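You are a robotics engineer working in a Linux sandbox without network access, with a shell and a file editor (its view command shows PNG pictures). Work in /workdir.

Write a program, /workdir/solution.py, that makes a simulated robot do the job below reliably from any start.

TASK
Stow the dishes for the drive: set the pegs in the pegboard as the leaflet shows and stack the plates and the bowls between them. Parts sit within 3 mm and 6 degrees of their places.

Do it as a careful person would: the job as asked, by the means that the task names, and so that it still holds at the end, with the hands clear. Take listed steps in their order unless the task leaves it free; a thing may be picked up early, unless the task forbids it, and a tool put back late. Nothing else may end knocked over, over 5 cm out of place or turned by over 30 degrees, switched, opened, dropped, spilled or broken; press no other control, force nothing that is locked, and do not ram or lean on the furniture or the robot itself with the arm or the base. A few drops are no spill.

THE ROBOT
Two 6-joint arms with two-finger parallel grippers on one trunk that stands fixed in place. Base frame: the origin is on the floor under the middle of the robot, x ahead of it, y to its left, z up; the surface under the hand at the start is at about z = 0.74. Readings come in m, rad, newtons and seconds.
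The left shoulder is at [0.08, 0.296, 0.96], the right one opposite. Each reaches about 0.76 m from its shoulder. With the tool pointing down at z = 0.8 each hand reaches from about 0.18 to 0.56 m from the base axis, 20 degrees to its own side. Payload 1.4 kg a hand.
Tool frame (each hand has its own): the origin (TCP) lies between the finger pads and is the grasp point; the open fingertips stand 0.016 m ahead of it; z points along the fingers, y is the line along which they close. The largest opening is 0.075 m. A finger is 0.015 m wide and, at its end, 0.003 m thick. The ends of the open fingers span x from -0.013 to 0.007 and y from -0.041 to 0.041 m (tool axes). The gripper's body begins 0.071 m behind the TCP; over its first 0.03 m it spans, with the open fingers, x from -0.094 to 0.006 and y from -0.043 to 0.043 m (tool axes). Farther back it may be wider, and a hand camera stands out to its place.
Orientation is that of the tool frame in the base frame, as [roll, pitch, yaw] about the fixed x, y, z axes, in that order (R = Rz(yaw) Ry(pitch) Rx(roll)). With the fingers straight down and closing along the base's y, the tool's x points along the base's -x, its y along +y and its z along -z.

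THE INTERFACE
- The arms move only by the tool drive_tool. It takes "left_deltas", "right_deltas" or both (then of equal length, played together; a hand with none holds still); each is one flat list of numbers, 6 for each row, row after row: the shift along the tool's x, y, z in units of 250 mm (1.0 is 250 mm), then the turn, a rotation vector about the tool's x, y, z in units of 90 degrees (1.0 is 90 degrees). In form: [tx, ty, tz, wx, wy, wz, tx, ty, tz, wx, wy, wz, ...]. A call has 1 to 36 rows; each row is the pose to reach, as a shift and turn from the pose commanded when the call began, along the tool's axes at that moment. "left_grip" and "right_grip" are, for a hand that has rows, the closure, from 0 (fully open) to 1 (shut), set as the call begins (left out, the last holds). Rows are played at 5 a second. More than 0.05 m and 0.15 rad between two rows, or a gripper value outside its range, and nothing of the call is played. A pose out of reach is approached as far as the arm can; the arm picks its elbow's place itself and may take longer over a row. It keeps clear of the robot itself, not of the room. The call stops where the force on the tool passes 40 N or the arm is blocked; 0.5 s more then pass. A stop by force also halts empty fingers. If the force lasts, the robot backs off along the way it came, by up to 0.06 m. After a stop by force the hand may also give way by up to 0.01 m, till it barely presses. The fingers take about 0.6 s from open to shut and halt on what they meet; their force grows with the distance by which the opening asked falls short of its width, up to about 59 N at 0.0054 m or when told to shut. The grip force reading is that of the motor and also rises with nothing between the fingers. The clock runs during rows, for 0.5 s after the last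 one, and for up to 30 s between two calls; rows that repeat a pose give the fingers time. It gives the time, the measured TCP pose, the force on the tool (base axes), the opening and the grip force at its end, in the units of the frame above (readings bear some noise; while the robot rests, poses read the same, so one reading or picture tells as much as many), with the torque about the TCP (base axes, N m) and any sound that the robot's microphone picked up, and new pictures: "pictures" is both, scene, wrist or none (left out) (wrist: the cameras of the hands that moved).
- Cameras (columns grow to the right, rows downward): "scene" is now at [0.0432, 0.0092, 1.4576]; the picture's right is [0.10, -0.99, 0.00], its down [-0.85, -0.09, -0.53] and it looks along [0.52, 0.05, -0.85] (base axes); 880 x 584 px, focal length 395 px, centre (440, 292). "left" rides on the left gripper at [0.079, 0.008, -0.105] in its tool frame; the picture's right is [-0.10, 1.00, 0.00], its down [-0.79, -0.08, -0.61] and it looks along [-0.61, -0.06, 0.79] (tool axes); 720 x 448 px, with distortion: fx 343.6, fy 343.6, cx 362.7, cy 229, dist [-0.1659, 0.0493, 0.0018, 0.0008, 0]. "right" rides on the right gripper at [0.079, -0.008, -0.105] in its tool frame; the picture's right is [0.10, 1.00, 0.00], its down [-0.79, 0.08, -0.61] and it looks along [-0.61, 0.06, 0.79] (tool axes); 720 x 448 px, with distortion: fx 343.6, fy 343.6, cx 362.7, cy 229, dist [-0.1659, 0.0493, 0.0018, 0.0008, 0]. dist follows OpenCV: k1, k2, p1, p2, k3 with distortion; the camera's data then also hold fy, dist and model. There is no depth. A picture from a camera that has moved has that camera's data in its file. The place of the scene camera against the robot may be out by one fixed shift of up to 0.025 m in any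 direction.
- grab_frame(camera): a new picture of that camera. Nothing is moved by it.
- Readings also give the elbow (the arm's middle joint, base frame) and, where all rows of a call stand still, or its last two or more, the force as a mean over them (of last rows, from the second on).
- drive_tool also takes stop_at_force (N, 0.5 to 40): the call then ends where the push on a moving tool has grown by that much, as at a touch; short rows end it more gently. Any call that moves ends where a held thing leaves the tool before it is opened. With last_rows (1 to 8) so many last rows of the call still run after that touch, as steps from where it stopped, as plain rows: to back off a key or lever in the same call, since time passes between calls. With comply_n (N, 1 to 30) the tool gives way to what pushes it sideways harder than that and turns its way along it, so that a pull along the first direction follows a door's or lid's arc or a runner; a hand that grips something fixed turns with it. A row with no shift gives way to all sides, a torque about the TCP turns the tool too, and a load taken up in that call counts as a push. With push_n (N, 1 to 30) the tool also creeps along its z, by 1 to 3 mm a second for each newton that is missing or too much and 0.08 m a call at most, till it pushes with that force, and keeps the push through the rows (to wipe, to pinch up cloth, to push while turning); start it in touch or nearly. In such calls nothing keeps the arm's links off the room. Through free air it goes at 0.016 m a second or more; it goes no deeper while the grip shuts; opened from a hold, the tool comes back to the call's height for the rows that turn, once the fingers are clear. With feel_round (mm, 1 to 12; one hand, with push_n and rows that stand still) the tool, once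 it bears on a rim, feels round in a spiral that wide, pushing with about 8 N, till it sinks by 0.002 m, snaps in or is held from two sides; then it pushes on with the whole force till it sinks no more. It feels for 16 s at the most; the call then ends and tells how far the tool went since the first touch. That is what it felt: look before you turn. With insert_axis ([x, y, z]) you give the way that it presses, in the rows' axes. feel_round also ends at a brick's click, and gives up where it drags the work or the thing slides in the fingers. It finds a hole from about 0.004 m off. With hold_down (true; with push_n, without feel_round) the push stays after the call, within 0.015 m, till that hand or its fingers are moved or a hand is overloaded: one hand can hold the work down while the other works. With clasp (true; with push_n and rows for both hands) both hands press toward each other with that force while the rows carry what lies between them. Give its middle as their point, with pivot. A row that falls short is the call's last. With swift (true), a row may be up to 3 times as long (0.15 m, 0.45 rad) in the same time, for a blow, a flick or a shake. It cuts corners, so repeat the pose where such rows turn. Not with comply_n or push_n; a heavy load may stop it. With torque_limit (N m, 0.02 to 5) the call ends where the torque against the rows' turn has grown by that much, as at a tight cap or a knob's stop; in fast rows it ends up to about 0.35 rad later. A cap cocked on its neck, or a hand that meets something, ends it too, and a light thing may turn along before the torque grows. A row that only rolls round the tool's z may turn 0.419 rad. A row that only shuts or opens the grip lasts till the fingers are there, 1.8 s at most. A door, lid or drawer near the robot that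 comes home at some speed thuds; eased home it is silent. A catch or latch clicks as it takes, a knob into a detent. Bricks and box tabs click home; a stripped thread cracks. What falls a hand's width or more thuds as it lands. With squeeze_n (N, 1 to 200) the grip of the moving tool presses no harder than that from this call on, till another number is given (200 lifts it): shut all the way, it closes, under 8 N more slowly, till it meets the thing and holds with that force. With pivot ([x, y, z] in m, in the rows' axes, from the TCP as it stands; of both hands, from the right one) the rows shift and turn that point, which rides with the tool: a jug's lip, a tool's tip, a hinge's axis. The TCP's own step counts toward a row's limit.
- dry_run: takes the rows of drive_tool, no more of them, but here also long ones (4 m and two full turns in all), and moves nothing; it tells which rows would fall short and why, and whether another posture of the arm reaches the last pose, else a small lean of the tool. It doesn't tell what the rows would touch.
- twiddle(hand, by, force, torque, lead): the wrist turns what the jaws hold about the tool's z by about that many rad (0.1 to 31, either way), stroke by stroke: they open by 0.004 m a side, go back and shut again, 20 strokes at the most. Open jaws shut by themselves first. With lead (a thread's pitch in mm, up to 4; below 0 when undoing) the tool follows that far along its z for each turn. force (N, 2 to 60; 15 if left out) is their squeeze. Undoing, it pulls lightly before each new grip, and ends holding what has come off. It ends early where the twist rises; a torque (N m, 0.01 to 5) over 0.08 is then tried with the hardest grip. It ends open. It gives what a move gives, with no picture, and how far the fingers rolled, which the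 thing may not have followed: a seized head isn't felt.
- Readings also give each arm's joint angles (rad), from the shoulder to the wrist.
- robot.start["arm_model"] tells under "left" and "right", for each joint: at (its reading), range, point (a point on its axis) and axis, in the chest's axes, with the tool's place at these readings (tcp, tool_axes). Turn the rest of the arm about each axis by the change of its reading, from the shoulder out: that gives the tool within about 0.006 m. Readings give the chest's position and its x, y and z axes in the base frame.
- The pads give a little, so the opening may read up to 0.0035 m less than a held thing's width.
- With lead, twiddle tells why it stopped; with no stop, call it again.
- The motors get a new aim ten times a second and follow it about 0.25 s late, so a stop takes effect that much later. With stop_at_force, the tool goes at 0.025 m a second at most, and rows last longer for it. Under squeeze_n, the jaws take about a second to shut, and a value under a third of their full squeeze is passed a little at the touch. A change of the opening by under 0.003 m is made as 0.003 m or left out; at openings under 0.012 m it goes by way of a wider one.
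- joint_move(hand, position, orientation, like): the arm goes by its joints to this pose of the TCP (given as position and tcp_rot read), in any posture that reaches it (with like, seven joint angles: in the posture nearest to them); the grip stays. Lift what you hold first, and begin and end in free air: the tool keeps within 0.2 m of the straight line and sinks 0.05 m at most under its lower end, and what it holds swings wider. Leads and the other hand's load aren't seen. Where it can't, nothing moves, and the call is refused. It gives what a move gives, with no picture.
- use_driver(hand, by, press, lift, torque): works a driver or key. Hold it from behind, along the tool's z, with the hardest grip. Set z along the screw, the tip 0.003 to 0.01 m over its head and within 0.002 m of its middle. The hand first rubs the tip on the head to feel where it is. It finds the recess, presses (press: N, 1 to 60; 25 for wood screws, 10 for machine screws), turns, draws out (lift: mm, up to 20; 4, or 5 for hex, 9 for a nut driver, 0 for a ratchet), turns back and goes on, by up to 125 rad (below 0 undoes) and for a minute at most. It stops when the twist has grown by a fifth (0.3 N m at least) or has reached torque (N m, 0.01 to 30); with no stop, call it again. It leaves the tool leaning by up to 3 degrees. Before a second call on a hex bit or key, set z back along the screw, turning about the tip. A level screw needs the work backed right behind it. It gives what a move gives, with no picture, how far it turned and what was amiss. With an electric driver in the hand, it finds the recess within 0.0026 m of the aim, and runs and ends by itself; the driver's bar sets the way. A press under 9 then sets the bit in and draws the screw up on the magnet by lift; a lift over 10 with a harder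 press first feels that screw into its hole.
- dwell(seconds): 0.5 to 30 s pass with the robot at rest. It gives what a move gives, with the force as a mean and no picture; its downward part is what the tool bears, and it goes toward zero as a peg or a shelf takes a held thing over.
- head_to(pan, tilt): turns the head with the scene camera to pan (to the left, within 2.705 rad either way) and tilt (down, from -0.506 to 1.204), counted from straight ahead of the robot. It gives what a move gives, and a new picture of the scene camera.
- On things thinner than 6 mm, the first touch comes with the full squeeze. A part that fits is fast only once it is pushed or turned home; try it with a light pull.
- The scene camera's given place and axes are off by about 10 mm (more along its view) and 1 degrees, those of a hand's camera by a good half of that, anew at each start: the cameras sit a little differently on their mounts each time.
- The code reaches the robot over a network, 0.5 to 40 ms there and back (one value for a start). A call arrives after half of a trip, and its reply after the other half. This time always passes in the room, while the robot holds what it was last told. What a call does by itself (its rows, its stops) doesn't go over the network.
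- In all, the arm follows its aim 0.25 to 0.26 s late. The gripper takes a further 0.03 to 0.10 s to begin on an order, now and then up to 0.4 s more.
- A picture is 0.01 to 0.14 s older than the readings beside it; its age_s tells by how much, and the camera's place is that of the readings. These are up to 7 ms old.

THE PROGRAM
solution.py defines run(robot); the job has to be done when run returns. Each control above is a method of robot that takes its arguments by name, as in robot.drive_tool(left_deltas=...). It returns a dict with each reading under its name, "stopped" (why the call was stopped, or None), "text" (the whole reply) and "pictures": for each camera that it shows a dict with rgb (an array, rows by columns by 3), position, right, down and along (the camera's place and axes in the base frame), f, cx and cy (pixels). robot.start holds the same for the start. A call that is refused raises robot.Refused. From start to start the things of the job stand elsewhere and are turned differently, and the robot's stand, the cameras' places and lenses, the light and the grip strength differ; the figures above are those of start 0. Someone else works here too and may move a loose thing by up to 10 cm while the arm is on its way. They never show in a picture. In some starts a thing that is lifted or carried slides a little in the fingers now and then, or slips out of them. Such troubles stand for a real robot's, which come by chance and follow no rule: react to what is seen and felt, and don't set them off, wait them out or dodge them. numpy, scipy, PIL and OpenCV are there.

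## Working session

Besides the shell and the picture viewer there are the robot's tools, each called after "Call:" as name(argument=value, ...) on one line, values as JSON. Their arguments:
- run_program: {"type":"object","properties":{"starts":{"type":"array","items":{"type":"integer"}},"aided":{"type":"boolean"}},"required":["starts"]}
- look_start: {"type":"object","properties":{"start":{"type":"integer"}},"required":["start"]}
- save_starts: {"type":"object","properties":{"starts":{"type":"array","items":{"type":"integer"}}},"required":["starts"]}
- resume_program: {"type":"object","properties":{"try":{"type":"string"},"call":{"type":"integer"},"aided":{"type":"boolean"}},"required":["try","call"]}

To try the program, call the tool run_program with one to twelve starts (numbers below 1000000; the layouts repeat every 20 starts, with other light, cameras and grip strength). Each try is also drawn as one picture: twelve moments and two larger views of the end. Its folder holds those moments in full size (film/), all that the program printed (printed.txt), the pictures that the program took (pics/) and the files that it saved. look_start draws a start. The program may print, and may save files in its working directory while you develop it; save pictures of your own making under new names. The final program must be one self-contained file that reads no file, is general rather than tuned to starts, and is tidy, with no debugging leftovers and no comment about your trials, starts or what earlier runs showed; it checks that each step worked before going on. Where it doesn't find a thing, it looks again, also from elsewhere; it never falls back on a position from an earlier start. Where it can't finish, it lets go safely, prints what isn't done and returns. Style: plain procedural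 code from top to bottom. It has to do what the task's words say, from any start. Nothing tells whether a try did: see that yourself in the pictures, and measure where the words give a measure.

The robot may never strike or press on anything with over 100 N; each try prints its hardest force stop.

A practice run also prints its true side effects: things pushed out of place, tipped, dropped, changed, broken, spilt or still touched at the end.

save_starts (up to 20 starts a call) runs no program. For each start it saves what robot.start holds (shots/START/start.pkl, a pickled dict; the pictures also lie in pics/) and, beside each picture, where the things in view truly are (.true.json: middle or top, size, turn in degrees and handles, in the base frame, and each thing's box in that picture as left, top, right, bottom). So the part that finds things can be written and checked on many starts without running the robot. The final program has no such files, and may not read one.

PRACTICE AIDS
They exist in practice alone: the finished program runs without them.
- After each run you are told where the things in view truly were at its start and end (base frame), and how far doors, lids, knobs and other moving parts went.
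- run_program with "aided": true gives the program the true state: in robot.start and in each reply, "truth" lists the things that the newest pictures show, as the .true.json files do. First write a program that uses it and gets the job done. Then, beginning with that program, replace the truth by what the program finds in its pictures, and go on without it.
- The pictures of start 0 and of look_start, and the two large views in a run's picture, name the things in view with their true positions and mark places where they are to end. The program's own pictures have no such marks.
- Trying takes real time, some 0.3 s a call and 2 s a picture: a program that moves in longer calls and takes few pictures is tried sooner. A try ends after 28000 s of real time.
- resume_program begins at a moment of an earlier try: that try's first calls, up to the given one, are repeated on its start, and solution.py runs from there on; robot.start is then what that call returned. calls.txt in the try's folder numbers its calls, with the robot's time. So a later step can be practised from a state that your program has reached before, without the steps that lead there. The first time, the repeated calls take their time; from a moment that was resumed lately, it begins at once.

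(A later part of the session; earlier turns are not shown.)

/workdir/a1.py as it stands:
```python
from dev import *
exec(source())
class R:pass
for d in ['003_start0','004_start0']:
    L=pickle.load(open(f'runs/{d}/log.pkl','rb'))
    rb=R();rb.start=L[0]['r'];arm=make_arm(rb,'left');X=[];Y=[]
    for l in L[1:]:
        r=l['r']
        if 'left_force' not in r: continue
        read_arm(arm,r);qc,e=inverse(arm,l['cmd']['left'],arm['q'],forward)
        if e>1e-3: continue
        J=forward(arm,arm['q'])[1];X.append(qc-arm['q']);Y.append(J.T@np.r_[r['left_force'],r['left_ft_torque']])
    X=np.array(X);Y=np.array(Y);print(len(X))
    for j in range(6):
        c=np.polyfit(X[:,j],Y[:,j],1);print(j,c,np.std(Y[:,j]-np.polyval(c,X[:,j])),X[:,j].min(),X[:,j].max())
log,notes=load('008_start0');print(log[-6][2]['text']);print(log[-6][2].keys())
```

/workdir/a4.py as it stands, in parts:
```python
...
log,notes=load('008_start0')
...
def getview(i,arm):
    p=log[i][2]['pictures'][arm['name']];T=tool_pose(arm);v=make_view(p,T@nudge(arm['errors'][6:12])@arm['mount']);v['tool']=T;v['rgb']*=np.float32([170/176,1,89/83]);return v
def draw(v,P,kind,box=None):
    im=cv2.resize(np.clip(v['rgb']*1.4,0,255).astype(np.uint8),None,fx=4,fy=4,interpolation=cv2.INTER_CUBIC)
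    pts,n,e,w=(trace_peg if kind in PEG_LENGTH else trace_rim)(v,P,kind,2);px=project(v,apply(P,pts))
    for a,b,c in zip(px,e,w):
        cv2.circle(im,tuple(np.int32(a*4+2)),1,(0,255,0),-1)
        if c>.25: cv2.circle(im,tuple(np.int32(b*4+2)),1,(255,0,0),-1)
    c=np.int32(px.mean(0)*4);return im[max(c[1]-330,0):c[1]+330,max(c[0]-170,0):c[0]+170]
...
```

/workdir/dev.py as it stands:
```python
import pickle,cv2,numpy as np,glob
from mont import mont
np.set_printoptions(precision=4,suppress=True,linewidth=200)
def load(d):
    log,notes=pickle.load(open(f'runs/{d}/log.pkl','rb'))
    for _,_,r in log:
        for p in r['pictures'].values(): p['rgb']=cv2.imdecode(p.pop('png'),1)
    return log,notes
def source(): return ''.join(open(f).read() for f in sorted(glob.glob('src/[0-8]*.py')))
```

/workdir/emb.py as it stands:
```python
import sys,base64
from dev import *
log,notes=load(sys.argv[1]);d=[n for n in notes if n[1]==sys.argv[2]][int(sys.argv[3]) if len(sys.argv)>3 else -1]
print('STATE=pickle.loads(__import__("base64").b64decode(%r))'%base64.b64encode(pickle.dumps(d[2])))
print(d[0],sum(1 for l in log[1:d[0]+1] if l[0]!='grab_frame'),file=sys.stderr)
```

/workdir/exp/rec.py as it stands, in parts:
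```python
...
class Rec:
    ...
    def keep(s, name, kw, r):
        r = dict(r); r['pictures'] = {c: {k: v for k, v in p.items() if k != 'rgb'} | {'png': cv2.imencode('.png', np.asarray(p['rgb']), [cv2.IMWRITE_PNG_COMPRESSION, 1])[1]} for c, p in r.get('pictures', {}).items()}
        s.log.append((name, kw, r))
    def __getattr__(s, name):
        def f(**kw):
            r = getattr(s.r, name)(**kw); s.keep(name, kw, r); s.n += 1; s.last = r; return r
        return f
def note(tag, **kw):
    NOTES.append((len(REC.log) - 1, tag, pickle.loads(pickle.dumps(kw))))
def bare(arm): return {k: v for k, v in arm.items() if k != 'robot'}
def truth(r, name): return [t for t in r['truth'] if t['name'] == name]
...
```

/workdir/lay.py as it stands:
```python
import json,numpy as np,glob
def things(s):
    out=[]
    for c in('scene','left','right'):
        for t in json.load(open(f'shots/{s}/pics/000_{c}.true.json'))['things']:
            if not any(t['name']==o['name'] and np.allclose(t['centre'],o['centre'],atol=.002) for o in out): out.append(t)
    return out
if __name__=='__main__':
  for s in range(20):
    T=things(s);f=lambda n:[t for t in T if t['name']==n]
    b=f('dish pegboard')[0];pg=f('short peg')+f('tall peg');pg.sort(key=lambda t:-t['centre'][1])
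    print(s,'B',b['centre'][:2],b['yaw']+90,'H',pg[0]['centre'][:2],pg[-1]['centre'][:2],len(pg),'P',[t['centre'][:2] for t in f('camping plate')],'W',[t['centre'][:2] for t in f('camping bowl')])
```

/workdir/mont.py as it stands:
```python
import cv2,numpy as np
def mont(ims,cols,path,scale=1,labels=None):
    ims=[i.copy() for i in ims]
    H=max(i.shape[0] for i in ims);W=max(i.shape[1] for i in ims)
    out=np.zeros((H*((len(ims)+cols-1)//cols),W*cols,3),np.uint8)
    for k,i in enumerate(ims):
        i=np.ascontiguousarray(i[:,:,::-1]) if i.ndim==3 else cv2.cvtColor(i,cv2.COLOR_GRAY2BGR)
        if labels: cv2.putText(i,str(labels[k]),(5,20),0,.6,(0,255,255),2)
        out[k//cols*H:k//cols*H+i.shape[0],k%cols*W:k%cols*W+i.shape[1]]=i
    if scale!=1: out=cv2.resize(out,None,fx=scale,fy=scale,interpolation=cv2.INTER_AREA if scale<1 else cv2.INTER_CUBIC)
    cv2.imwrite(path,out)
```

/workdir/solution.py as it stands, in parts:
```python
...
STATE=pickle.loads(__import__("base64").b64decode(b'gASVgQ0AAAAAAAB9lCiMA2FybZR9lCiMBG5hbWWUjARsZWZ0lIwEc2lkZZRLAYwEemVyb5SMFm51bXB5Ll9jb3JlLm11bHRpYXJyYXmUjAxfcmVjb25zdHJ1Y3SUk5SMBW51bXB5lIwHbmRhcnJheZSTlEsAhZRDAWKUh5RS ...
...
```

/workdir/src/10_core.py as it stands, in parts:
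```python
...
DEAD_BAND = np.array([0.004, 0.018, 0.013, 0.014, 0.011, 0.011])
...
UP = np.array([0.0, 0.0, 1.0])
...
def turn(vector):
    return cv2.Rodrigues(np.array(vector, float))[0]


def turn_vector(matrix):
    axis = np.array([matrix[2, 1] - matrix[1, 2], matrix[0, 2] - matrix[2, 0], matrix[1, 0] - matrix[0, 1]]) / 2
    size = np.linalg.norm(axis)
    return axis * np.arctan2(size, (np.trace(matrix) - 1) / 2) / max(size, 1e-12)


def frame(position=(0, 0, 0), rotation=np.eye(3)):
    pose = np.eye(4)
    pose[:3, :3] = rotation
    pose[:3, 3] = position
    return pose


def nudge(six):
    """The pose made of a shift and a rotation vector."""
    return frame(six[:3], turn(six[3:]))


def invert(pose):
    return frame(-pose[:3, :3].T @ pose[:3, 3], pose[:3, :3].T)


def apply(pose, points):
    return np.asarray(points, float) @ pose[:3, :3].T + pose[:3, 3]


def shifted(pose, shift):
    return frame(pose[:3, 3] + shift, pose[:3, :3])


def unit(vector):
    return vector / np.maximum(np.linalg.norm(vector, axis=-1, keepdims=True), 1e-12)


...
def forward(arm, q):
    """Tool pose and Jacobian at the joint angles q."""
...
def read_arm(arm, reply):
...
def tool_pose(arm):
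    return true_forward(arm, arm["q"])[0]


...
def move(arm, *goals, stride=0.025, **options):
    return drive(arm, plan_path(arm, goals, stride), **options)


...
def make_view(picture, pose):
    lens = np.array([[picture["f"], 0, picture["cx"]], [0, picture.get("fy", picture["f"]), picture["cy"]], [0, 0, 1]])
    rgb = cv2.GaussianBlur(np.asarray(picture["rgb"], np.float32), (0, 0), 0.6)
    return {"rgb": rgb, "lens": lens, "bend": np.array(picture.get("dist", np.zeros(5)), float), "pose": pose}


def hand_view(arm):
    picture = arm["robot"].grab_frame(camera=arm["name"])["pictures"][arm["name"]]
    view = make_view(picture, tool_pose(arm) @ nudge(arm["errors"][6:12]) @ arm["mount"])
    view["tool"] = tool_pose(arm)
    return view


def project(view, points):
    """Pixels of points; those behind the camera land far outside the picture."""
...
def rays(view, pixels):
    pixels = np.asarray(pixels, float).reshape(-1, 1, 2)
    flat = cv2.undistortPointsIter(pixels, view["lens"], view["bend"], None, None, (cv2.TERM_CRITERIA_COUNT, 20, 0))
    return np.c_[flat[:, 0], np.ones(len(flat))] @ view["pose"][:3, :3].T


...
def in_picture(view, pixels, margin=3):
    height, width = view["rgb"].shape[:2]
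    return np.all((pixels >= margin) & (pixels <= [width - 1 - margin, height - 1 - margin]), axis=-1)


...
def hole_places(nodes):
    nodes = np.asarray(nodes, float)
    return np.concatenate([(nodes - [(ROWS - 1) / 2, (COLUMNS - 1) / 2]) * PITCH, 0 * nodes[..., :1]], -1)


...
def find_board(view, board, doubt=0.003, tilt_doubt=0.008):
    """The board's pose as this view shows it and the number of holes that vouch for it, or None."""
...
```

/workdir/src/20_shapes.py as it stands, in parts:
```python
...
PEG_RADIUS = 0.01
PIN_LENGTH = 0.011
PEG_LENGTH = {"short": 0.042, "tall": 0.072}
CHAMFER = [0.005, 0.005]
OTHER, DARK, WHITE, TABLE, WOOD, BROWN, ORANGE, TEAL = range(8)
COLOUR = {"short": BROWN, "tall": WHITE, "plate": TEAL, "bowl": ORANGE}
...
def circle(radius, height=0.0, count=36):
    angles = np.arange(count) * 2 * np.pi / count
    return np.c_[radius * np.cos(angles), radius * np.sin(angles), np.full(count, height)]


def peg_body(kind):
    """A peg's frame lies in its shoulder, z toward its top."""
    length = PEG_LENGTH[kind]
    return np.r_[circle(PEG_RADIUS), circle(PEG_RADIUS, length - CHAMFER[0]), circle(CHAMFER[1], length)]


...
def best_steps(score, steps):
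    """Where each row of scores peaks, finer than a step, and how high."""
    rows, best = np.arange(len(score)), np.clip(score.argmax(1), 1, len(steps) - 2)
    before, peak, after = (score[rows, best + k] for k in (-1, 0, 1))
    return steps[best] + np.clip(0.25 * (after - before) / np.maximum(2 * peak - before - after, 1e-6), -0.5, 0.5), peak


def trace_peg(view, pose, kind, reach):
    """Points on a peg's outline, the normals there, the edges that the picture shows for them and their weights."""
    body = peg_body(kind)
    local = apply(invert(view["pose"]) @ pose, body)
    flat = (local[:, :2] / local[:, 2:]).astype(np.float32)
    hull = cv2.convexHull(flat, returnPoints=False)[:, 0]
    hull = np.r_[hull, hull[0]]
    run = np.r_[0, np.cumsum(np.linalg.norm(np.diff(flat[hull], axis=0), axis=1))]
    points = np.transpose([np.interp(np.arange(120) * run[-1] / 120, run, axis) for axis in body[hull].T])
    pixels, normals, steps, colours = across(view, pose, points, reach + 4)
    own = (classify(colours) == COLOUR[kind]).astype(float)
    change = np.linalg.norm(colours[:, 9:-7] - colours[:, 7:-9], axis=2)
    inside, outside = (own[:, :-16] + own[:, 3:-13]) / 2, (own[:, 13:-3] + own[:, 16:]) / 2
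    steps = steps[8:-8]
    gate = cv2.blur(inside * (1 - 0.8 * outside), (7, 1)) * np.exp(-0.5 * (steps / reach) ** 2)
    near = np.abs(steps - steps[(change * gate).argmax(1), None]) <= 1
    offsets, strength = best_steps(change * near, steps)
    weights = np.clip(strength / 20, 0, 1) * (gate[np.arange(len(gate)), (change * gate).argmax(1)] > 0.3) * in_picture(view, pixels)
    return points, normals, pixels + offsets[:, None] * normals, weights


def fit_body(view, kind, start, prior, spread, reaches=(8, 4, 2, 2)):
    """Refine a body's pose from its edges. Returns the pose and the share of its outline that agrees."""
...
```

Call:
resume_program(try="008_start0", call=39, aided=true)

```text
start 0: the program ran to its end; ended at 172 s after 80 calls; force stops 0; side effects: db short0 is still touched; picture: runs/009_start0/film.png
truly, at the start (base frame, m): dish pegboard middle [0.53, 0.131, 0.747], turned -89.0 degrees; short peg middle [0.362, 0.232, 0.771], turned -88.0 degrees; short peg middle [0.365, 0.153, 0.771], turned -88.0 degrees; short peg middle [0.366, 0.113, 0.771], turned -88.0 degrees; short peg middle [0.371, -0.007, 0.771], turned -88.0 degrees; tall peg middle [0.363, 0.192, 0.786], turned -88.0 degrees; tall peg middle [0.368, 0.073, 0.786], turned -88.0 degrees; tall peg middle [0.37, 0.033, 0.786], turned -88.0 degrees; tall peg middle [0.373, -0.047, 0.786], turned -88.0 degrees; camping plate middle [0.411, 0.399, 0.755], turned -100.0 degrees; camping plate middle [0.584, 0.402, 0.755], turned -91.0 degrees; camping bowl middle [0.385, -0.168, 0.764], turned -89.0 degrees; camping bowl middle [0.542, -0.254, 0.764], turned -100.0 degrees; camping bowl middle [0.589, -0.129, 0.764], turned -94.0 degrees; door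 side cookie middle [0.44, -0.465, 0.801], turned -90.0 degrees; window side cookie middle [0.515, -0.465, 0.801], turned 90.0 degrees
truly, at the end (base frame, m): dish pegboard middle [0.531, 0.131, 0.747], turned -89.0 degrees; short peg middle [0.586, 0.272, 0.77], turned -86.0 degrees; short peg middle [0.364, 0.152, 0.771], turned -88.0 degrees; short peg middle [0.366, 0.111, 0.771], turned -88.0 degrees; short peg middle [0.371, -0.008, 0.771], turned -88.0 degrees; tall peg middle [0.363, 0.192, 0.786], turned -96.0 degrees; tall peg middle [0.368, 0.071, 0.786], turned -88.0 degrees; tall peg middle [0.369, 0.031, 0.786], turned -88.0 degrees; tall peg middle [0.373, -0.048, 0.786], turned -88.0 degrees; camping plate middle [0.411, 0.399, 0.755], turned -100.0 degrees; camping plate middle [0.584, 0.402, 0.755], turned -91.0 degrees; camping bowl middle [0.385, -0.168, 0.764], turned -89.0 degrees; camping bowl middle [0.542, -0.254, 0.764], turned -100.0 degrees; camping bowl middle [0.589, -0.129, 0.764], turned -94.0 degrees; leaflet middle [0.813, 0.181, 0.873], turned -82.0 degrees; peg holder middle [0.367, 0.091, 0.748], turned -88.0 degrees

left 0.0009889340389491587
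before [0, 0.002] [0.0005 0.0022 0.0025] [ 0.0057 -0.0007  1.    ] [ 0.0116 -0.0001  0.0284] [0.5301 0.1314 0.7519]
0.004 [-2.2 -0.2 -4. ] [1.93, 0.11, 5.74] [  2.  18.  16. -15.  11.   8.] [-0.1 -3.  -2.2 -0.7 -0.  -0. ] None False
0.01 [-2.1 -0.4 -4.5] [-3.0, 0.61, 6.68] [  1.  28.  23. -31.  11. -10.] [-0.2 -2.7 -0.8  0.4  0.   0. ] None False
0.016 [-1.8  1.5 -5. ] [-5.27, 0.06, 7.96] [  0.  37.  29. -46.  12.  -9.] [ 0.  -2.9 -0.4  0.9 -0.1  0.1] None False
0.022 [-1.6  0.1 -5.4] [-1.35, 0.0, 10.59] [ -1.  48.  34. -61.  -8.  -8.] [-0.  -4.8 -2.5 -0.2  0.   0. ] None False
after [-0.0017  0.0023 -0.0011] [ 0.0097 -0.0016  1.    ] [ 0.0117 -0.0001  0.0283] [0.5304 0.1314 0.7505]
left 0.0024977704626244534
before [0, 0] [ 0.0017 -0.0004  0.0023] [-0.0024  0.0004  1.    ] [ 0.0116 -0.0001  0.0283] [0.5304 0.1308 0.7532]
0.004 [-2.7  0.4 -4. ] [3.43, 0.42, 3.91] [  1.  26.  16. -18.   8.   9.] [-0.3 -2.3 -2.1 -0.9  0.1 -0.1] None False
0.008 [-2.5  2.  -4.3] [4.92, -0.38, 5.41] [  0.  32.  19. -27.   9.  -8.] [ 0.  -3.3 -3.1 -1.3 -0.   0. ] None False
0.012 [-2.2  1.  -4.7] [5.84, -0.27, 7.65] [  3.  39.  22. -34.   9.  -7.] [-0.  -4.5 -4.  -1.6 -0.   0.1] None False
0.016 [ -0.6   2.3 -13.3] [0.86, -0.05, 3.36] [ 1. 33. 10. -8.  9. -6.] [-0.1 -1.7 -1.2 -0.4 -0.   0.1] None False
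0.02 [ -0.7   0.2 -15.2] [-3.07, 0.87, 3.8] [  1.  37.  12. -15.   8.   9.] [-0.3 -1.3  0.   0.5  0.  -0.1] None False
0.024 [ -0.4   0.4 -15.5] [1.8, -0.12, 7.09] [  1.  44.  15. -23.   8.  -8.] [ 0.  -3.6 -2.5 -0.7 -0.   0. ] None False
0.028 [ -0.1   0.6 -15.7] [3.11, 0.3, 8.68] [  2.  51.  18. -32.   8.  -8.] [-0.3 -4.6 -3.4 -1.1  0.   0. ] None False
after [ 0.0012 -0.0002 -0.0118] [-0.0005 -0.0006  1.    ] [ 0.0115 -0.0001  0.0286] [0.5307 0.1312 0.7511]
[{'name': 'short peg', 'centre': [0.586, 0.272, 0.77], 'size': [0.02, 0.02, 0.053], 'yaw': -86.0, 'tilt': 3, 'foot_top_z': [0.743, 0.797]}, {'name': 'short peg', 'centre': [0.364, 0.152, 0.771], 'size': [0.02, 0.02, 0.053], 'yaw': -88.0, 'tilt': 0, 'foot_top_z': [0.745, 0.798]}, {'name': 'short peg', 'centre': [0.366, 0.111, 0.771], 'size': [0.02, 0.02, 0.053], 'yaw': -88.0, 'tilt': 0, 'foot_top_z': [0.745, 0.798]}, {'name': 'short peg', 'centre': [0.371, -0.008, 0.771], 'size': [0.02, 0.02, 0.053], 'yaw': -88.0, 'tilt': 0, 'foot_top_z': [0.745, 0.798]}] [{'name': 'dish pegboard', 'centre': [0.531, 0.131, 0.747], 'size': [0.33, 0.18, 0.014], 'yaw': -89.0, 'tilt': 0, 'foot_top_z': [0.74, 0.754]}]
```

```bash
cd /workdir && head -28 runs/009_start0/printed.txt
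```

```text
left 0.0011702674065375254
before [-0.015, -0.015] [-0.0158 -0.0131  0.002 ] [ 0.007  -0.0014  1.    ] [ 0.0117 -0.      0.0285] [0.5302 0.1312 0.753 ]
0.004 [-0.3 -4.8 -3.4] [3.96, 1.02, 3.23] [ -3.  16.   9. -19.  18.   5.] [-0.6 -2.  -2.1 -1.   0.2 -0.2] None False
0.008 [ 0.2 -4.  -3.7] [3.86, 0.04, 5.02] [-11.  22.  14. -30. -16.   5.] [-0.2 -2.9 -2.6 -1.1  0.2 -0.1] None False
0.012 [ 0.3 -4.4 -4.2] [0.98, -0.22, 5.83] [-11.  29.  17. -38. -12. -19.] [-0.  -2.8 -1.9 -0.5  0.1  0.1] None False
0.016 [ 0.3 -4.2 -4.5] [0.82, 0.05, 6.91] [-10.  37.  20. -48. -11. -19.] [-0.1 -3.3 -2.1 -0.5  0.1  0. ] None False
0.02 [ 0.6 -4.5 -4.8] [-2.62, 0.57, 8.12] [-11.  44.  23. -58. -11. -19.] [-0.3 -3.3 -1.3  0.2  0.2  0.1] None False
0.024 [ 0.9 -4.7 -5.2] [-3.57, 0.32, 9.14] [-10.  51.  25. -65.  -9. -19.] [-0.1 -3.6 -1.2  0.4  0.1  0.1] None False
0.028 [ 1.5 -5.2 -5.7] [-0.96, 0.31, 11.33] [-10.  58.  28. -73.  -7. -19.] [-0.2 -5.1 -2.7 -0.3  0.2  0. ] None False
after [-0.0146 -0.0177 -0.0011] [-0.0065  0.0139  0.9999] [ 0.0117 -0.0001  0.0284] [0.53   0.1306 0.751 ]
left 0.002026658451816562
before [0.002, 0] [-0.0004 -0.0016 -0.0007] [ 0.0213 -0.0003  0.9998] [ 0.0117 -0.0001  0.0284] [0.5306 0.1321 0.7528]
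0.004 [-0.1 -1.6 -2. ] [5.41, 0.37, 6.97] [ -0.  13.  21. -19.  11.   7.] [-0.2 -4.1 -3.7 -1.5 -0.  -0.1] None False
0.01 [ 0.2 -1.3 -2.3] [4.68, -0.06, 8.84] [ -0.  24.  26. -32.  11. -20.] [-0.2 -4.9 -3.9 -1.4  0.   0.1] None False
0.016 [ 0.8  0.3 -3.2] [4.07, -0.37, 11.15] [ -3.  35.  27. -40.  11. -19.] [ 0.  -6.  -4.5 -1.5 -0.1  0.1] None False
0.022 [ 1.3 -0.7 -3.3] [1.25, 0.29, 11.91] [ -4.  46.  31. -53. -13. -16.] [-0.3 -5.8 -3.7 -0.8  0.1  0.1] None False
after [ 0.0008 -0.0016 -0.0013] [ 0.0088 -0.0001  1.    ] [ 0.0117 -0.0001  0.0283] [0.5304 0.1316 0.7505]
left 0.0011220788609014154
before [-0.002, 0] [-0.0016 -0.0012 -0.0009] [-0.0026 -0.0002  1.    ] [ 0.0117 -0.      0.0283] [0.5314 0.1332 0.7535]
0.004 [ 0.1 -2.  -0.9] [3.26, 0.24, 2.41] [ -1.  16.  22. -29.   9.   8.] [-0.1 -1.6 -1.7 -0.8 -0.  -0.1] None False
0.01 [ 0.3  0.4 -1.5] [3.46, -0.75, 4.5] [ -2.  25.  28. -45.   9. -19.] [ 0.2 -2.6 -2.3 -0.9 -0.1  0.1] None False
0.016 [ 0.7 -0.2 -2.1] [4.23, -0.8, 7.21] [ -3.  36.  32. -57.  -9. -15.] [ 0.2 -4.  -3.4 -1.3 -0.   0.1] None False
0.022 [ 2.4 -0.1 -9.7] [1.37, -0.16, 4.61] [ -3.  39.  13. -28. -10. -12.] [-0.  -2.5 -1.8 -0.6  0.   0.1] None False
after [ 0.0009 -0.0002 -0.0093] [-0.0078 -0.0003  1.    ] [ 0.0117 -0.0001  0.0285] [0.5308 0.1321 0.7523]
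left 0.0009889340389491587
before [0, 0.002] [0.0005 0.0022 0.0025] [ 0.0057 -0.0007  1.    ] [ 0.0116 -0.0001  0.0284] [0.5301 0.1314 0.7519]
0.004 [-2.2 -0.2 -4. ] [1.93, 0.11, 5.74] [  2.  18.  16. -15.  11.   8.] [-0.1 -3.  -2.2 -0.7 -0.  -0. ] None False
0.01 [-2.1 -0.4 -4.5] [-3.0, 0.61, 6.68] [  1.  28.  23. -31.  11. -10.] [-0.2 -2.7 -0.8  0.4  0.   0. ] None False
```

```bash
cd /workdir && cat > a5.py <<'E'
from dev import *
exec(source())
import lay
V=pickle.load(open('tmp/views.pkl','rb'))
def sdf(v,edges,base,prof):
    # signed distance (m) from rays to the outline of a convex body of revolution
    d=unit(rays(v,edges));o=v['pose'][:3,3]-base
    body=np.concatenate([circle(r,h,72) for r,h in prof]);w=unit(-o+[0,0,prof[-1][1]/2]);a=unit(np.cross(w,UP));b=np.cross(w,a)
    f=lambda x:np.c_[x@a,x@b]/(x@w)[:,None]
    P=f(body-o);H=P[cv2.convexHull(P.astype(np.float32),returnPoints=False)[:,0]];E=f(d)
    n=unit((np.roll(H,-1,0)-H)@[[0,-1],[1,0]]);n*=np.sign(np.sum(n*(H-H.mean(0))))
    return (E@n.T-np.sum(n*H,1)).max(1)*343
for kind in('short','tall'):
    D=[];X=[]
    for s in(0,1,11,13):
      for t in lay.things(s):
        if t['name']!=kind+' peg':continue
        P0=frame([*t['centre'][:2],.756]);got=0
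        for s_,h,v,B in V:
            if s_!=s or h=='scene':continue
            px=project(v,apply(P0,[[0,0,0],[0,0,PEG_LENGTH[kind]]]))
            if not in_picture(v,px,25).all() or np.linalg.norm(v['pose'][:3,3]-P0[:3,3])>.25:continue
            v={**v,'rgb':v['rgb'].astype(np.float32)}
            P,sc=fit_body(v,kind,P0,P0,np.array([.003,.003,.001,.005,.005,1e-4]))
            if sc<.6:continue
            pts,n,e,w=trace_peg(v,P,kind,2);D.append((len(X),{k:v[k] for k in('pose','lens','bend')},e[w>.4],pts[w>.4]));got=1
        if got:X.append(t['centre'][:2])
    L=PEG_LENGTH[kind]
    def prof(x): return [(x[0],x[1]),(x[0],x[2]-x[3]),(x[4],x[2])]
    def res(x):
        x=x/1000
        return np.concatenate([sdf(v,e,np.r_[np.array(X[i])+x[5+2*i:7+2*i],.756],prof(x)) for i,v,e,_ in D]+[x[5:]*1000])
    r=least_squares(res,np.r_[10,0,L*1000,5,5,np.zeros(2*len(X))],loss='soft_l1',f_scale=.3,diff_step=None,max_nfev=15)
    print(kind,len(D),len(X),r.x[:5],np.median(np.abs(r.fun)),r.x[5:].reshape(-1,2).mean(0))
E
time python3 a5.py
```

```text
short 50 14 [ 9.8604  0.1523 39.2504  3.8896  8.4009] 0.3217160075567299 [-0.1905  0.7756]
tall 46 13 [10.087   0.4236 69.2852  4.2168  8.4998] 0.18021284108205807 [-0.2275  0.8998]
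real	0m15.189s
user	0m16.311s
sys	0m0.345s
```

```bash
cd /workdir && python3 -c "
import cv2
from mont import mont
a=cv2.imread('runs/003_start0/pics/016_left.png')[:,:,::-1];b=cv2.imread('runs/003_start0/pics/020_right.png')[:,:,::-1];c=cv2.imread('runs/008_start0/pics/040_left.png')[:,:,::-1]
mont([a[130:260,120:250],b[130:260,540:670],c[70:200,190:320]],3,'tmp/a.png',4.5)
"
```

```text
(no output)
```

View /workdir/tmp/a.png

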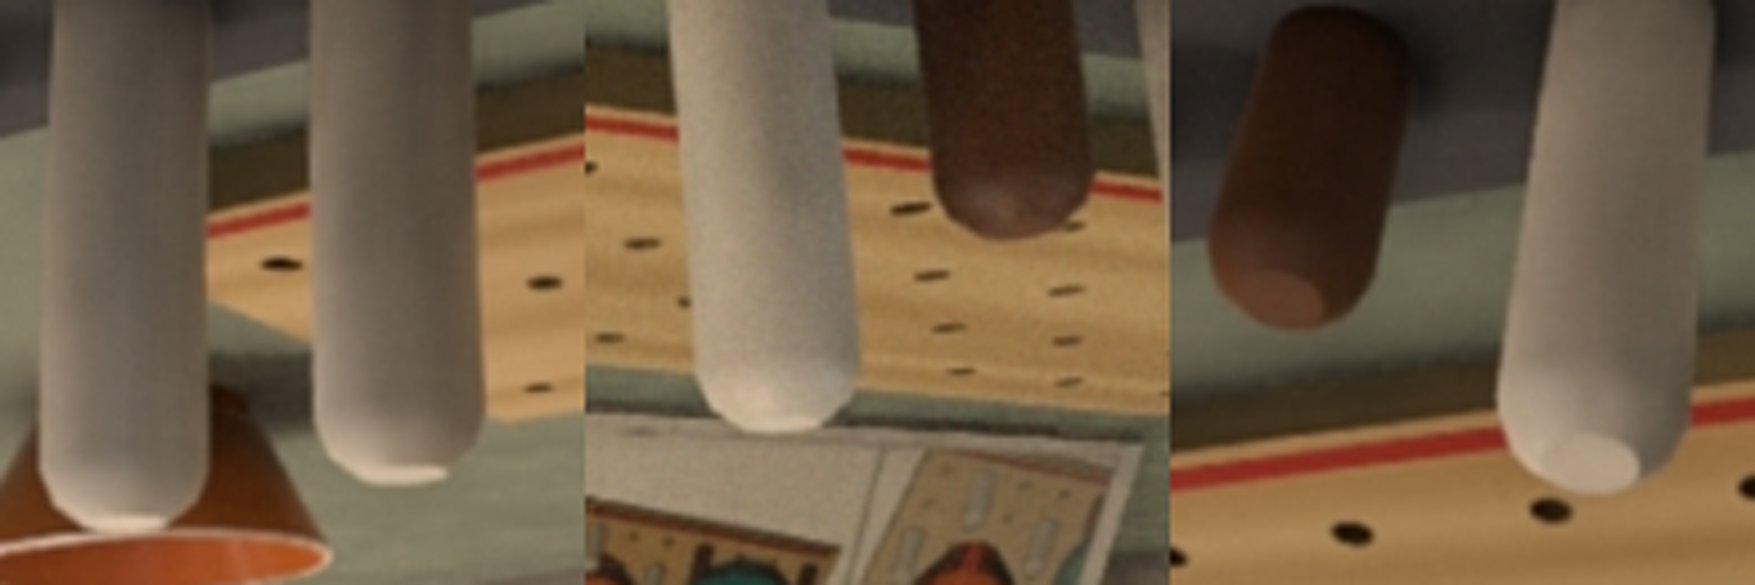

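```bash
cd /workdir && python3 - <<'E'
s=open('src/20_shapes.py').read()
s=s.replace("CHAMFER = [0.005, 0.005]\n","")
s=s.replace("    return np.r_[circle(PEG_RADIUS), circle(PEG_RADIUS, length - CHAMFER[0]), circle(CHAMFER[1], length)]","    return np.r_[circle(PEG_RADIUS), circle(PEG_RADIUS, length - 0.007), circle(0.0085, length - 0.0028), circle(0.005, length)]")
open('src/20_shapes.py','w').write(s)
E
python3 a4.py; cat > a6.py <<'E'
from a4 import *
log9,_=load('009_start0');arm=notes[-1][2]['arm'];seen=notes[-1][2]['seen']
G=frame([0.0117,-0.0001,0.0283],turn([0,np.pi+.452,0]));hole=hole_places([3,7])
for name,kw,r in log9:
    if name!='grab_frame': read_arm(arm,r);continue
    T=tool_pose(arm);v=make_view(r['pictures']['left'],T@nudge(arm['errors'][6:12])@arm['mount']);v['rgb']*=np.float32([170/176,1,89/83])
    seen,n=find_board(v,seen);P0=T@G;P,s=fit_body(v,'short',P0,P0,np.array([.005,.005,.005,.1,.1,1e-4]))
    print(n,s.round(2),1000*(apply(invert(seen)@P,[0,0,-PIN_LENGTH])-hole),np.degrees((invert(seen)@P)[:2,2]).round(1),(invert(T)@P)[:3,2:].T.ravel(),np.degrees(seen[:2,2]).round(1))
E
python3 a6.py
```

```text
above 0.9 [ 0.0005  0.004  -0.0006  0.0011  0.0004  0.    ]
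 tall 0.5666666666666667 [ 0.0001  0.004   0.0003 -0.0009  0.0004 -0.    ]
at 0.9166666666666666 [ 0.0009  0.0033 -0.0006  0.0007  0.0005  0.    ]
 tall 0.05 [-0.0002 -0.0004  0.      0.0001 -0.     -0.    ]
shut 0.7916666666666666 [-0.0002 -0.0019  0.0006  0.0066  0.0248  0.    ] [-0.4365 -0.0109 -0.8996  0.012   0.0001  0.0281] [ 0.0253 -0.0073  0.9997  0.3628  0.2334  0.7561]
lifted 0.9083333333333333 [ 0.0002 -0.0021  0.0005  0.0016  0.0156  0.0001] [-0.4282 -0.0058 -0.9037  0.0116 -0.0001  0.0283] [ 0.0186 -0.0096  0.9998  0.3588  0.2339  0.826 ]
over 0.9166666666666666 [ 0.0003 -0.0021  0.0005  0.0014  0.0166 -0.    ] [-0.4292 -0.0055 -0.9032  0.0116 -0.0001  0.0284] [0.0107 0.001  0.9999 0.5888 0.2716 0.7737]
13 0.88 [-15.5842 -13.1096   2.0611] [-0.5  0. ] [-0.4312 -0.0064 -0.9022  0.0116 -0.0001  0.0284] [ 0.  -0.3]
14 0.91 [-14.2979 -17.7015  -1.1008] [-1.1  0.9] [-0.4335 -0.0054 -0.9011  0.0116 -0.0001  0.0285] [ 0.2 -0.1]
9 0.89 [-0.1511 -1.6115 -0.6898] [0.5 0.1] [-0.4343 -0.0059 -0.9007  0.0116 -0.0001  0.0284] [-0.  -0.5]
9 0.91 [ 0.9684 -1.6827 -1.2113] [-0.1  0.1] [-0.4337 -0.0055 -0.901   0.0116 -0.0001  0.0283] [ 0.1 -0.3]
9 0.88 [-1.4213 -1.2772 -0.9146] [-0.7  0.1] [-0.4344 -0.0065 -0.9007  0.0116 -0.0001  0.0283] [-0.  -0.4]
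8 0.88 [ 1.1135 -0.25   -9.2194] [-1.1  0. ] [-0.4444 -0.0053 -0.8958  0.0116 -0.0001  0.0285] [ 0.  -0.3]
10 0.91 [0.6998 2.1393 2.4616] [-0.1  0.1] [-0.4363 -0.0062 -0.8998  0.0115 -0.0001  0.0284] [ 0.2 -0.4]
9 0.89 [-1.4855  2.3048 -1.0841] [0. 0.] [-0.4345 -0.0064 -0.9007  0.0116 -0.0001  0.0283] [ 0.1 -0.3]
10 0.92 [ 1.855  -0.4575  2.2734] [-0.7  0.1] [-0.4304 -0.0059 -0.9026  0.0115 -0.0001  0.0283] [ 0.1 -0.3]
8 0.88 [  1.331   -0.2678 -11.6924] [-0.8  0. ] [-0.4353 -0.0056 -0.9003  0.0114 -0.0001  0.0284] [ 0.1 -0.4]
```

```bash
cd /workdir && cat > exp/e8.py <<'E'

def play(arm, aims, rest=3, **kw):
    origin = invert(forward(arm, arm['aim'])[0])
    rows = [origin @ forward(arm, q)[0] for q in aims]; rows += [rows[-1]] * rest
    d = [np.r_[row[:3, 3] / 0.25, turn_vector(row[:3, :3]) / (np.pi / 2)] for row in rows]
    r = arm['robot'].drive_tool(left_deltas=np.ravel(d).tolist(), **kw); read_arm(arm, r); arm['aim'] = aims[-1]
    return r
def mr(x): return np.round(1000 * x, 1)
def main(robot):
    L = STATE['arm']; L['robot'] = robot; read_arm(L, robot.start); L['band'] = DEAD_BAND.copy()
    L['aim'] = L['q'] + np.array([2, 51, 18, -32, 8, -8]) / 1000
    play(L, [L['q'] + np.array([1, 25, 12, -14, 4, -4]) / 1000], rest=3)
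    note('held', arm=bare(L), view=hand_view(L)['pose'])
    r = play(L, [L['aim']], rest=4, left_grip=0.45, pictures='wrist'); print(truth(r, 'short peg')[0])
    note('open', arm=bare(L), view=hand_view(L)['pose'])
    L['lag'] = L['aim'] - L['q']; T = tool_pose(L)
    move(L, shifted(T, [-.01, 0, .03]), stride=.004); note('up', arm=bare(L), view=hand_view(L)['pose'])
    move(L, shifted(T, [-.03, -.05, .1]), rest=5); L['aim'] = L['q'] + L['lag']
    s = np.array([1, 1, 1, -1, 1, 1.])
    for rest in (0, 1, 2, 4, 8):
        for d in (1, -1):
            play(L, [L['aim'] + d * s * .02 * (k + 1) for k in range(5)], rest=rest); print('ramp', rest, d, mr((L['aim'] - L['q']) * s * d))
    for k in range(3):
        play(L, [L['aim']], rest=10); print('hold', mr((L['aim'] - L['q']) * s * d))
    for step in (.01, .01, .01, .01, .005, .005, .002, .002, .001, .001, .001, .001):
        q = L['q']; play(L, [L['aim'] + s * step], rest=4); print('creep', step, mr((L['q'] - q) * s), mr((L['aim'] - L['q']) * s))
    for k in range(6):
        q = L['q']; a = L['aim']; back = s * DEAD_BAND * (2.6 if k < 3 else 3.5)
        play(L, [a - back * f for f in (.7, 1, 1, 1, .35, .15, .05, 0)], rest=4); print('cycle', mr((L['q'] - q) * s), mr((L['aim'] - L['q']) * s))
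E
(cat src/10_core.py src/20_shapes.py exp/rec.py; python3 emb.py 008_start0 over; cat exp/e8.py) > solution.py; tail -2 runs/009_start0/calls.txt
```

```text
118 170.2 s grab_frame
119 171.5 s drive_tool
39 29
```

Call:
resume_program(try="009_start0", call=118, aided=true)

```text
start 0: the program ran to its end; ended at 245 s after 38 calls; force stops 0; side effects: none; picture: runs/010_start0/film.png
truly, at the start (base frame, m): dish pegboard middle [0.53, 0.131, 0.747], turned -89.0 degrees; short peg middle [0.362, 0.232, 0.771], turned -88.0 degrees; short peg middle [0.365, 0.153, 0.771], turned -88.0 degrees; short peg middle [0.366, 0.113, 0.771], turned -88.0 degrees; short peg middle [0.371, -0.007, 0.771], turned -88.0 degrees; tall peg middle [0.363, 0.192, 0.786], turned -88.0 degrees; tall peg middle [0.368, 0.073, 0.786], turned -88.0 degrees; tall peg middle [0.37, 0.033, 0.786], turned -88.0 degrees; tall peg middle [0.373, -0.047, 0.786], turned -88.0 degrees; camping plate middle [0.411, 0.399, 0.755], turned -100.0 degrees; camping plate middle [0.584, 0.402, 0.755], turned -91.0 degrees; camping bowl middle [0.385, -0.168, 0.764], turned -89.0 degrees; camping bowl middle [0.542, -0.254, 0.764], turned -100.0 degrees; camping bowl middle [0.589, -0.129, 0.764], turned -94.0 degrees; door side cookie middle [0.44, -0.465, 0.801], turned -90.0 degrees; window side cookie middle [0.515, -0.465, 0.801], turned 90.0 degrees
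truly, at the end (base frame, m): dish pegboard middle [0.531, 0.131, 0.747], turned -89.0 degrees; short peg middle [0.587, 0.272, 0.769], turned -86.0 degrees; short peg middle [0.364, 0.152, 0.771], turned -88.0 degrees; short peg middle [0.366, 0.111, 0.771], turned -88.0 degrees; short peg middle [0.371, -0.008, 0.771], turned -88.0 degrees; tall peg middle [0.363, 0.192, 0.786], turned -96.0 degrees; tall peg middle [0.368, 0.071, 0.786], turned -88.0 degrees; tall peg middle [0.369, 0.031, 0.786], turned -88.0 degrees; tall peg middle [0.373, -0.048, 0.786], turned -88.0 degrees; camping plate middle [0.411, 0.399, 0.755], turned -100.0 degrees; camping plate middle [0.584, 0.402, 0.755], turned -91.0 degrees; camping bowl middle [0.385, -0.168, 0.764], turned -89.0 degrees; camping bowl middle [0.542, -0.254, 0.764], turned -100.0 degrees; camping bowl middle [0.589, -0.129, 0.764], turned -94.0 degrees; peg holder middle [0.367, 0.091, 0.748], turned -88.0 degrees; leaflet middle [0.813, 0.181, 0.873], turned -82.0 degrees
{'name': 'short peg', 'centre': [0.587, 0.272, 0.769], 'size': [0.02, 0.02, 0.053], 'yaw': -86.0, 'tilt': 0, 'foot_top_z': [0.743, 0.796]}
ramp 0 1 [ 1.7 47.6 15.1 23.6 18.1 15.9]
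ramp 0 -1 [ 7.   5.1 11.5 13.6 19.  19. ]
ramp 1 1 [ 8.8 48.3 11.5 16.4 16.5 14.3]
ramp 1 -1 [ -1.2  16.8 -11.4  -0.6  11.7   9.4]
ramp 2 1 [ 4.5 49.3 11.3 14.  13.1 12.1]
ramp 2 -1 [ 3.1 11.3 -0.4 -1.6 12.1 13.1]
ramp 4 1 [ 7.4 46.4 17.4 21.1 14.2 12.2]
ramp 4 -1 [ 3.3 12.   2.   7.1 10.2 12.9]
ramp 8 1 [ 3.5 37.5 29.6 22.5  9.5 11.9]
ramp 8 -1 [ 7.  11.9  7.5 10.3 15.4 12.9]
hold [ 6.8 11.6  6.2 10.4 15.6 12.7]
hold [ 5.6 10.3  5.4  9.6  9.7 13. ]
hold [ 5.2  9.7  4.3  8.6  9.8 12.8]
creep 0.01 [3.  0.6 0.2 1.6 0.3 0.4] [ 1.8 -0.3  5.4 -0.2 -0.1 -3.2]
creep 0.01 [4.1 0.4 0.2 0.  2.4 2. ] [ 7.7  9.3 15.2  9.8  7.5  4.8]
creep 0.01 [12.6  0.9 11.5  7.3  6.7  2.9] [ 5.  18.4 13.7 12.4 10.8 11.9]
creep 0.01 [10.1  1.3  5.4  5.1 10.  12.2] [ 5.  27.2 18.3 17.3 10.8  9.7]
creep 0.005 [ 3.4 -0.3  8.8 10.4  3.7  5.2] [ 6.5 32.4 14.6 11.9 12.1  9.6]
creep 0.005 [5.2 1.1 0.6 0.8 1.4 2. ] [ 6.3 36.4 19.  16.2 15.7 12.5]
creep 0.002 [ 0.3 -0.3  1.2  0.7  0.1  1.1] [ 8.1 38.7 19.8 17.5 17.6 13.4]
creep 0.002 [ 6.4  0.4  3.1  2.8 14.2  6.7] [ 3.7 40.3 18.6 16.7  5.4  8.7]
creep 0.001 [ 0.3  1.5  5.3  4.3 -0.3  0.3] [ 4.3 39.8 14.3 13.4  6.7  9.4]
creep 0.001 [ 0.2 -0.1  1.6  4.   0.2 -0. ] [ 5.2 40.9 13.7 10.4  7.5 10.5]
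creep 0.001 [ 0.3  0.1  0.1  0.  -0.   0.2] [ 5.8 41.8 14.6 11.4  8.5 11.3]
creep 0.001 [ 0.2  0.3  0.4  0.1 -0.   0.1] [ 6.6 42.6 15.2 12.3  9.5 12.1]
cycle [ 1.1 -0.3  0.3  1.4  0.1  2.7] [ 5.5 42.8 14.9 10.9  9.4  9.4]
cycle [ 0.3  0.3  4.2  0.5 -0.8 -2.4] [ 5.2 42.5 10.7 10.4 10.2 11.8]
cycle [ 0.3  0.1 -2.3 -4.1 -4.9  1.6] [ 4.9 42.4 13.  14.5 15.1 10.2]
cycle [  0.4   0.3 -10.9  -6.9   2.   -5.3] [ 4.5 42.1 23.9 21.4 13.1 15.4]
cycle [ 0.5 -6.1  5.3  1.9  2.4  5.7] [ 4.  48.2 18.6 19.5 10.8  9.8]
cycle [0.1 0.3 1.4 2.9 1.8 0.4] [ 3.9 47.9 17.1 16.6  9.   9.3]
```

```bash
cd /workdir; head -12 runs/010_start0/printed.txt
```

```text
{'name': 'short peg', 'centre': [0.587, 0.272, 0.769], 'size': [0.02, 0.02, 0.053], 'yaw': -86.0, 'tilt': 0, 'foot_top_z': [0.743, 0.796]}
ramp 0 1 [ 1.7 47.6 15.1 23.6 18.1 15.9]
ramp 0 -1 [ 7.   5.1 11.5 13.6 19.  19. ]
ramp 1 1 [ 8.8 48.3 11.5 16.4 16.5 14.3]
ramp 1 -1 [ -1.2  16.8 -11.4  -0.6  11.7   9.4]
ramp 2 1 [ 4.5 49.3 11.3 14.  13.1 12.1]
ramp 2 -1 [ 3.1 11.3 -0.4 -1.6 12.1 13.1]
ramp 4 1 [ 7.4 46.4 17.4 21.1 14.2 12.2]
ramp 4 -1 [ 3.3 12.   2.   7.1 10.2 12.9]
ramp 8 1 [ 3.5 37.5 29.6 22.5  9.5 11.9]
ramp 8 -1 [ 7.  11.9  7.5 10.3 15.4 12.9]
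hold [ 6.8 11.6  6.2 10.4 15.6 12.7]
```

```bash
cd /workdir && python3 - <<'E'
s=open('exp/rec.py').read()
s=s.replace("r = getattr(s.r, name)(**kw); s.keep(name, kw, r);","t = _time.time(); r = getattr(s.r, name)(**kw); r['real'] = _time.time() - t; s.keep(name, kw, r);")
open('exp/rec.py','w').write(s)
E
cat > a6.py <<'E'
from a4 import *
import a4
seen=notes[-1][2]['seen'];a4.log,notes=load('010_start0');hole=hole_places([3,7]);ims=[]
for i,tag,d in notes:
    v=getview(i,d['arm']);T=v['tool']
    for td in(.008,.05):
        S,n=find_board(v,seen,.003,td);P0=S@frame(hole)
        for sp in(.1,1e-3):
            P,s=fit_body(v,'short',P0,P0,np.array([.005,.005,.005,sp,sp,1e-4]))
            print(tag,n,s.round(2),1000*(apply(invert(S)@P,[0,0,-PIN_LENGTH])-hole),np.degrees((invert(S)@P)[:2,2]).round(1),np.degrees(S[:2,2]).round(1))
    ims.append(draw(v,P0,'short'))
mont(ims,3,'tmp/a.png',1)
E
python3 a6.py
```

```text
held 8 0.88 [  1.3382  -0.2971 -11.7846] [-0.5  0.1] [ 0.  -0.4]
held 8 0.88 [  1.2546  -0.2674 -11.9007] [-0.  0.] [ 0.  -0.4]
held 8 0.88 [  1.3208  -0.2795 -11.7446] [-0.6  0. ] [ 0.  -0.4]
held 8 0.88 [  1.26    -0.2656 -11.9135] [-0.  0.] [ 0.  -0.4]
open 8 0.89 [  0.6874  -0.2245 -11.7947] [ 1.3 -0.1] [ 0.  -0.3]
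open 8 0.89 [  0.9469  -0.2638 -11.5787] [0. 0.] [ 0.  -0.3]
open 8 0.9 [  0.6493  -0.2644 -11.7931] [ 1.3 -0. ] [ 0.  -0.3]
open 8 0.89 [  0.9209  -0.2663 -11.5601] [0. 0.] [ 0.  -0.3]
up 11 0.96 [  1.4552  -0.3345 -12.7895] [ 1.5 -0.1] [-0.1 -0.5]
up 11 0.96 [  1.6225  -0.3774 -12.3908] [ 0. -0.] [-0.1 -0.5]
up 11 0.96 [  1.4772  -0.3404 -12.819 ] [ 1.5 -0.1] [-0.1 -0.5]
up 11 0.96 [  1.6289  -0.3755 -12.4081] [ 0. -0.] [-0.1 -0.5]
```

View /workdir/tmp/a.png

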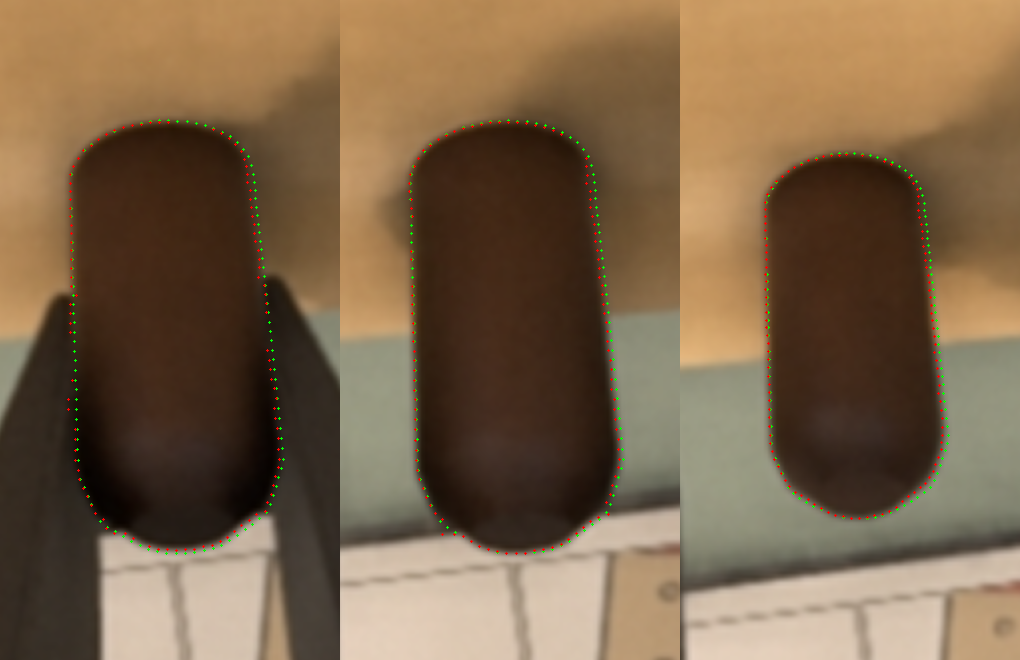

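```bash
cd /workdir && python3 - <<'E'
s=open('src/20_shapes.py').read()
s=s.replace("""    offsets, strength = best_steps(change * near, steps)
    weights = np.clip(strength / 20, 0, 1) * (gate[np.arange(len(gate)), (change * gate).argmax(1)] > 0.3) * in_picture(view, pixels)
""","""    light = colours ** GAM
    offsets = best_steps(np.linalg.norm(light[:, 9:-7] - light[:, 7:-9], axis=2) * near, steps)[0]
    weights = np.clip(change[rows, best] / 20, 0, 1) * (gate[rows, best] > 0.3) * in_picture(view, pixels)
""").replace("    near = np.abs(steps - steps[(change * gate).argmax(1), None]) <= 1\n","    rows, best = np.arange(len(gate)), (change * gate).argmax(1)\n    near = np.abs(steps - steps[best, None]) <= 1.5\n").replace("PIN_LENGTH = 0.011","PIN_LENGTH = 0.011\nGAM = 2.2")
open('src/20_shapes.py','w').write(s)
E
sed -i 's/for td in(.008,.05)/for td in(.008,)/' a6.py; python3 a6.py; sed -i 's/GAM = 2.2/GAM = 1.6/' src/20_shapes.py; python3 a6.py;  sed -i 's/GAM = 1.6/GAM = 2.2/' src/20_shapes.py
sed -i 's/def prof(x): .*/def prof(x): return [(x[0],x[1]),(x[0],x[2]-.007),(x[4],x[2]-x[3]),(.005,x[2])]/; s/np.r_\[10,0,L\*1000,5,5,/np.r_[10,0,L*1000,2.8,8.5,/' a5.py; python3 a5.py
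```

```text
held 8 0.81 [  0.1071  -0.3135 -10.7991] [-1.2  0.2] [ 0.  -0.4]
held 8 0.83 [  0.0339  -0.2409 -11.1457] [-0.  0.] [ 0.  -0.4]
open 8 0.85 [ -0.2911  -0.32   -10.6042] [-0.7  0.2] [ 0.  -0.3]
open 8 0.86 [ -0.4108  -0.2244 -10.7397] [-0.  0.] [ 0.  -0.3]
up 11 0.96 [ -0.2362  -0.2761 -10.8516] [-0.3  0. ] [-0.1 -0.5]
up 11 0.96 [ -0.23    -0.2793 -10.9465] [-0. -0.] [-0.1 -0.5]
held 8 0.82 [  0.6022  -0.2709 -11.1693] [-1.   0.1] [ 0.  -0.4]
held 8 0.87 [  0.4856  -0.241  -11.4318] [-0.  0.] [ 0.  -0.4]
open 8 0.89 [  0.1535  -0.306  -11.0849] [0.  0.1] [ 0.  -0.3]
open 8 0.88 [  0.1352  -0.2464 -11.0731] [0. 0.] [ 0.  -0.3]
up 11 0.97 [  0.4633  -0.2814 -11.663 ] [ 0.5 -0.1] [-0.1 -0.5]
up 11 0.96 [  0.5253  -0.3198 -11.5445] [ 0. -0.] [-0.1 -0.5]
short 61 15 [ 9.9316 -0.3903 42.0946  3.1767  8.6392] 0.2490188970940163 [-0.0473  0.7551]
tall 49 13 [ 9.9314  0.3612 72.0646  3.324   8.6375] 0.17852877513605875 [-0.2077  0.9194]
```

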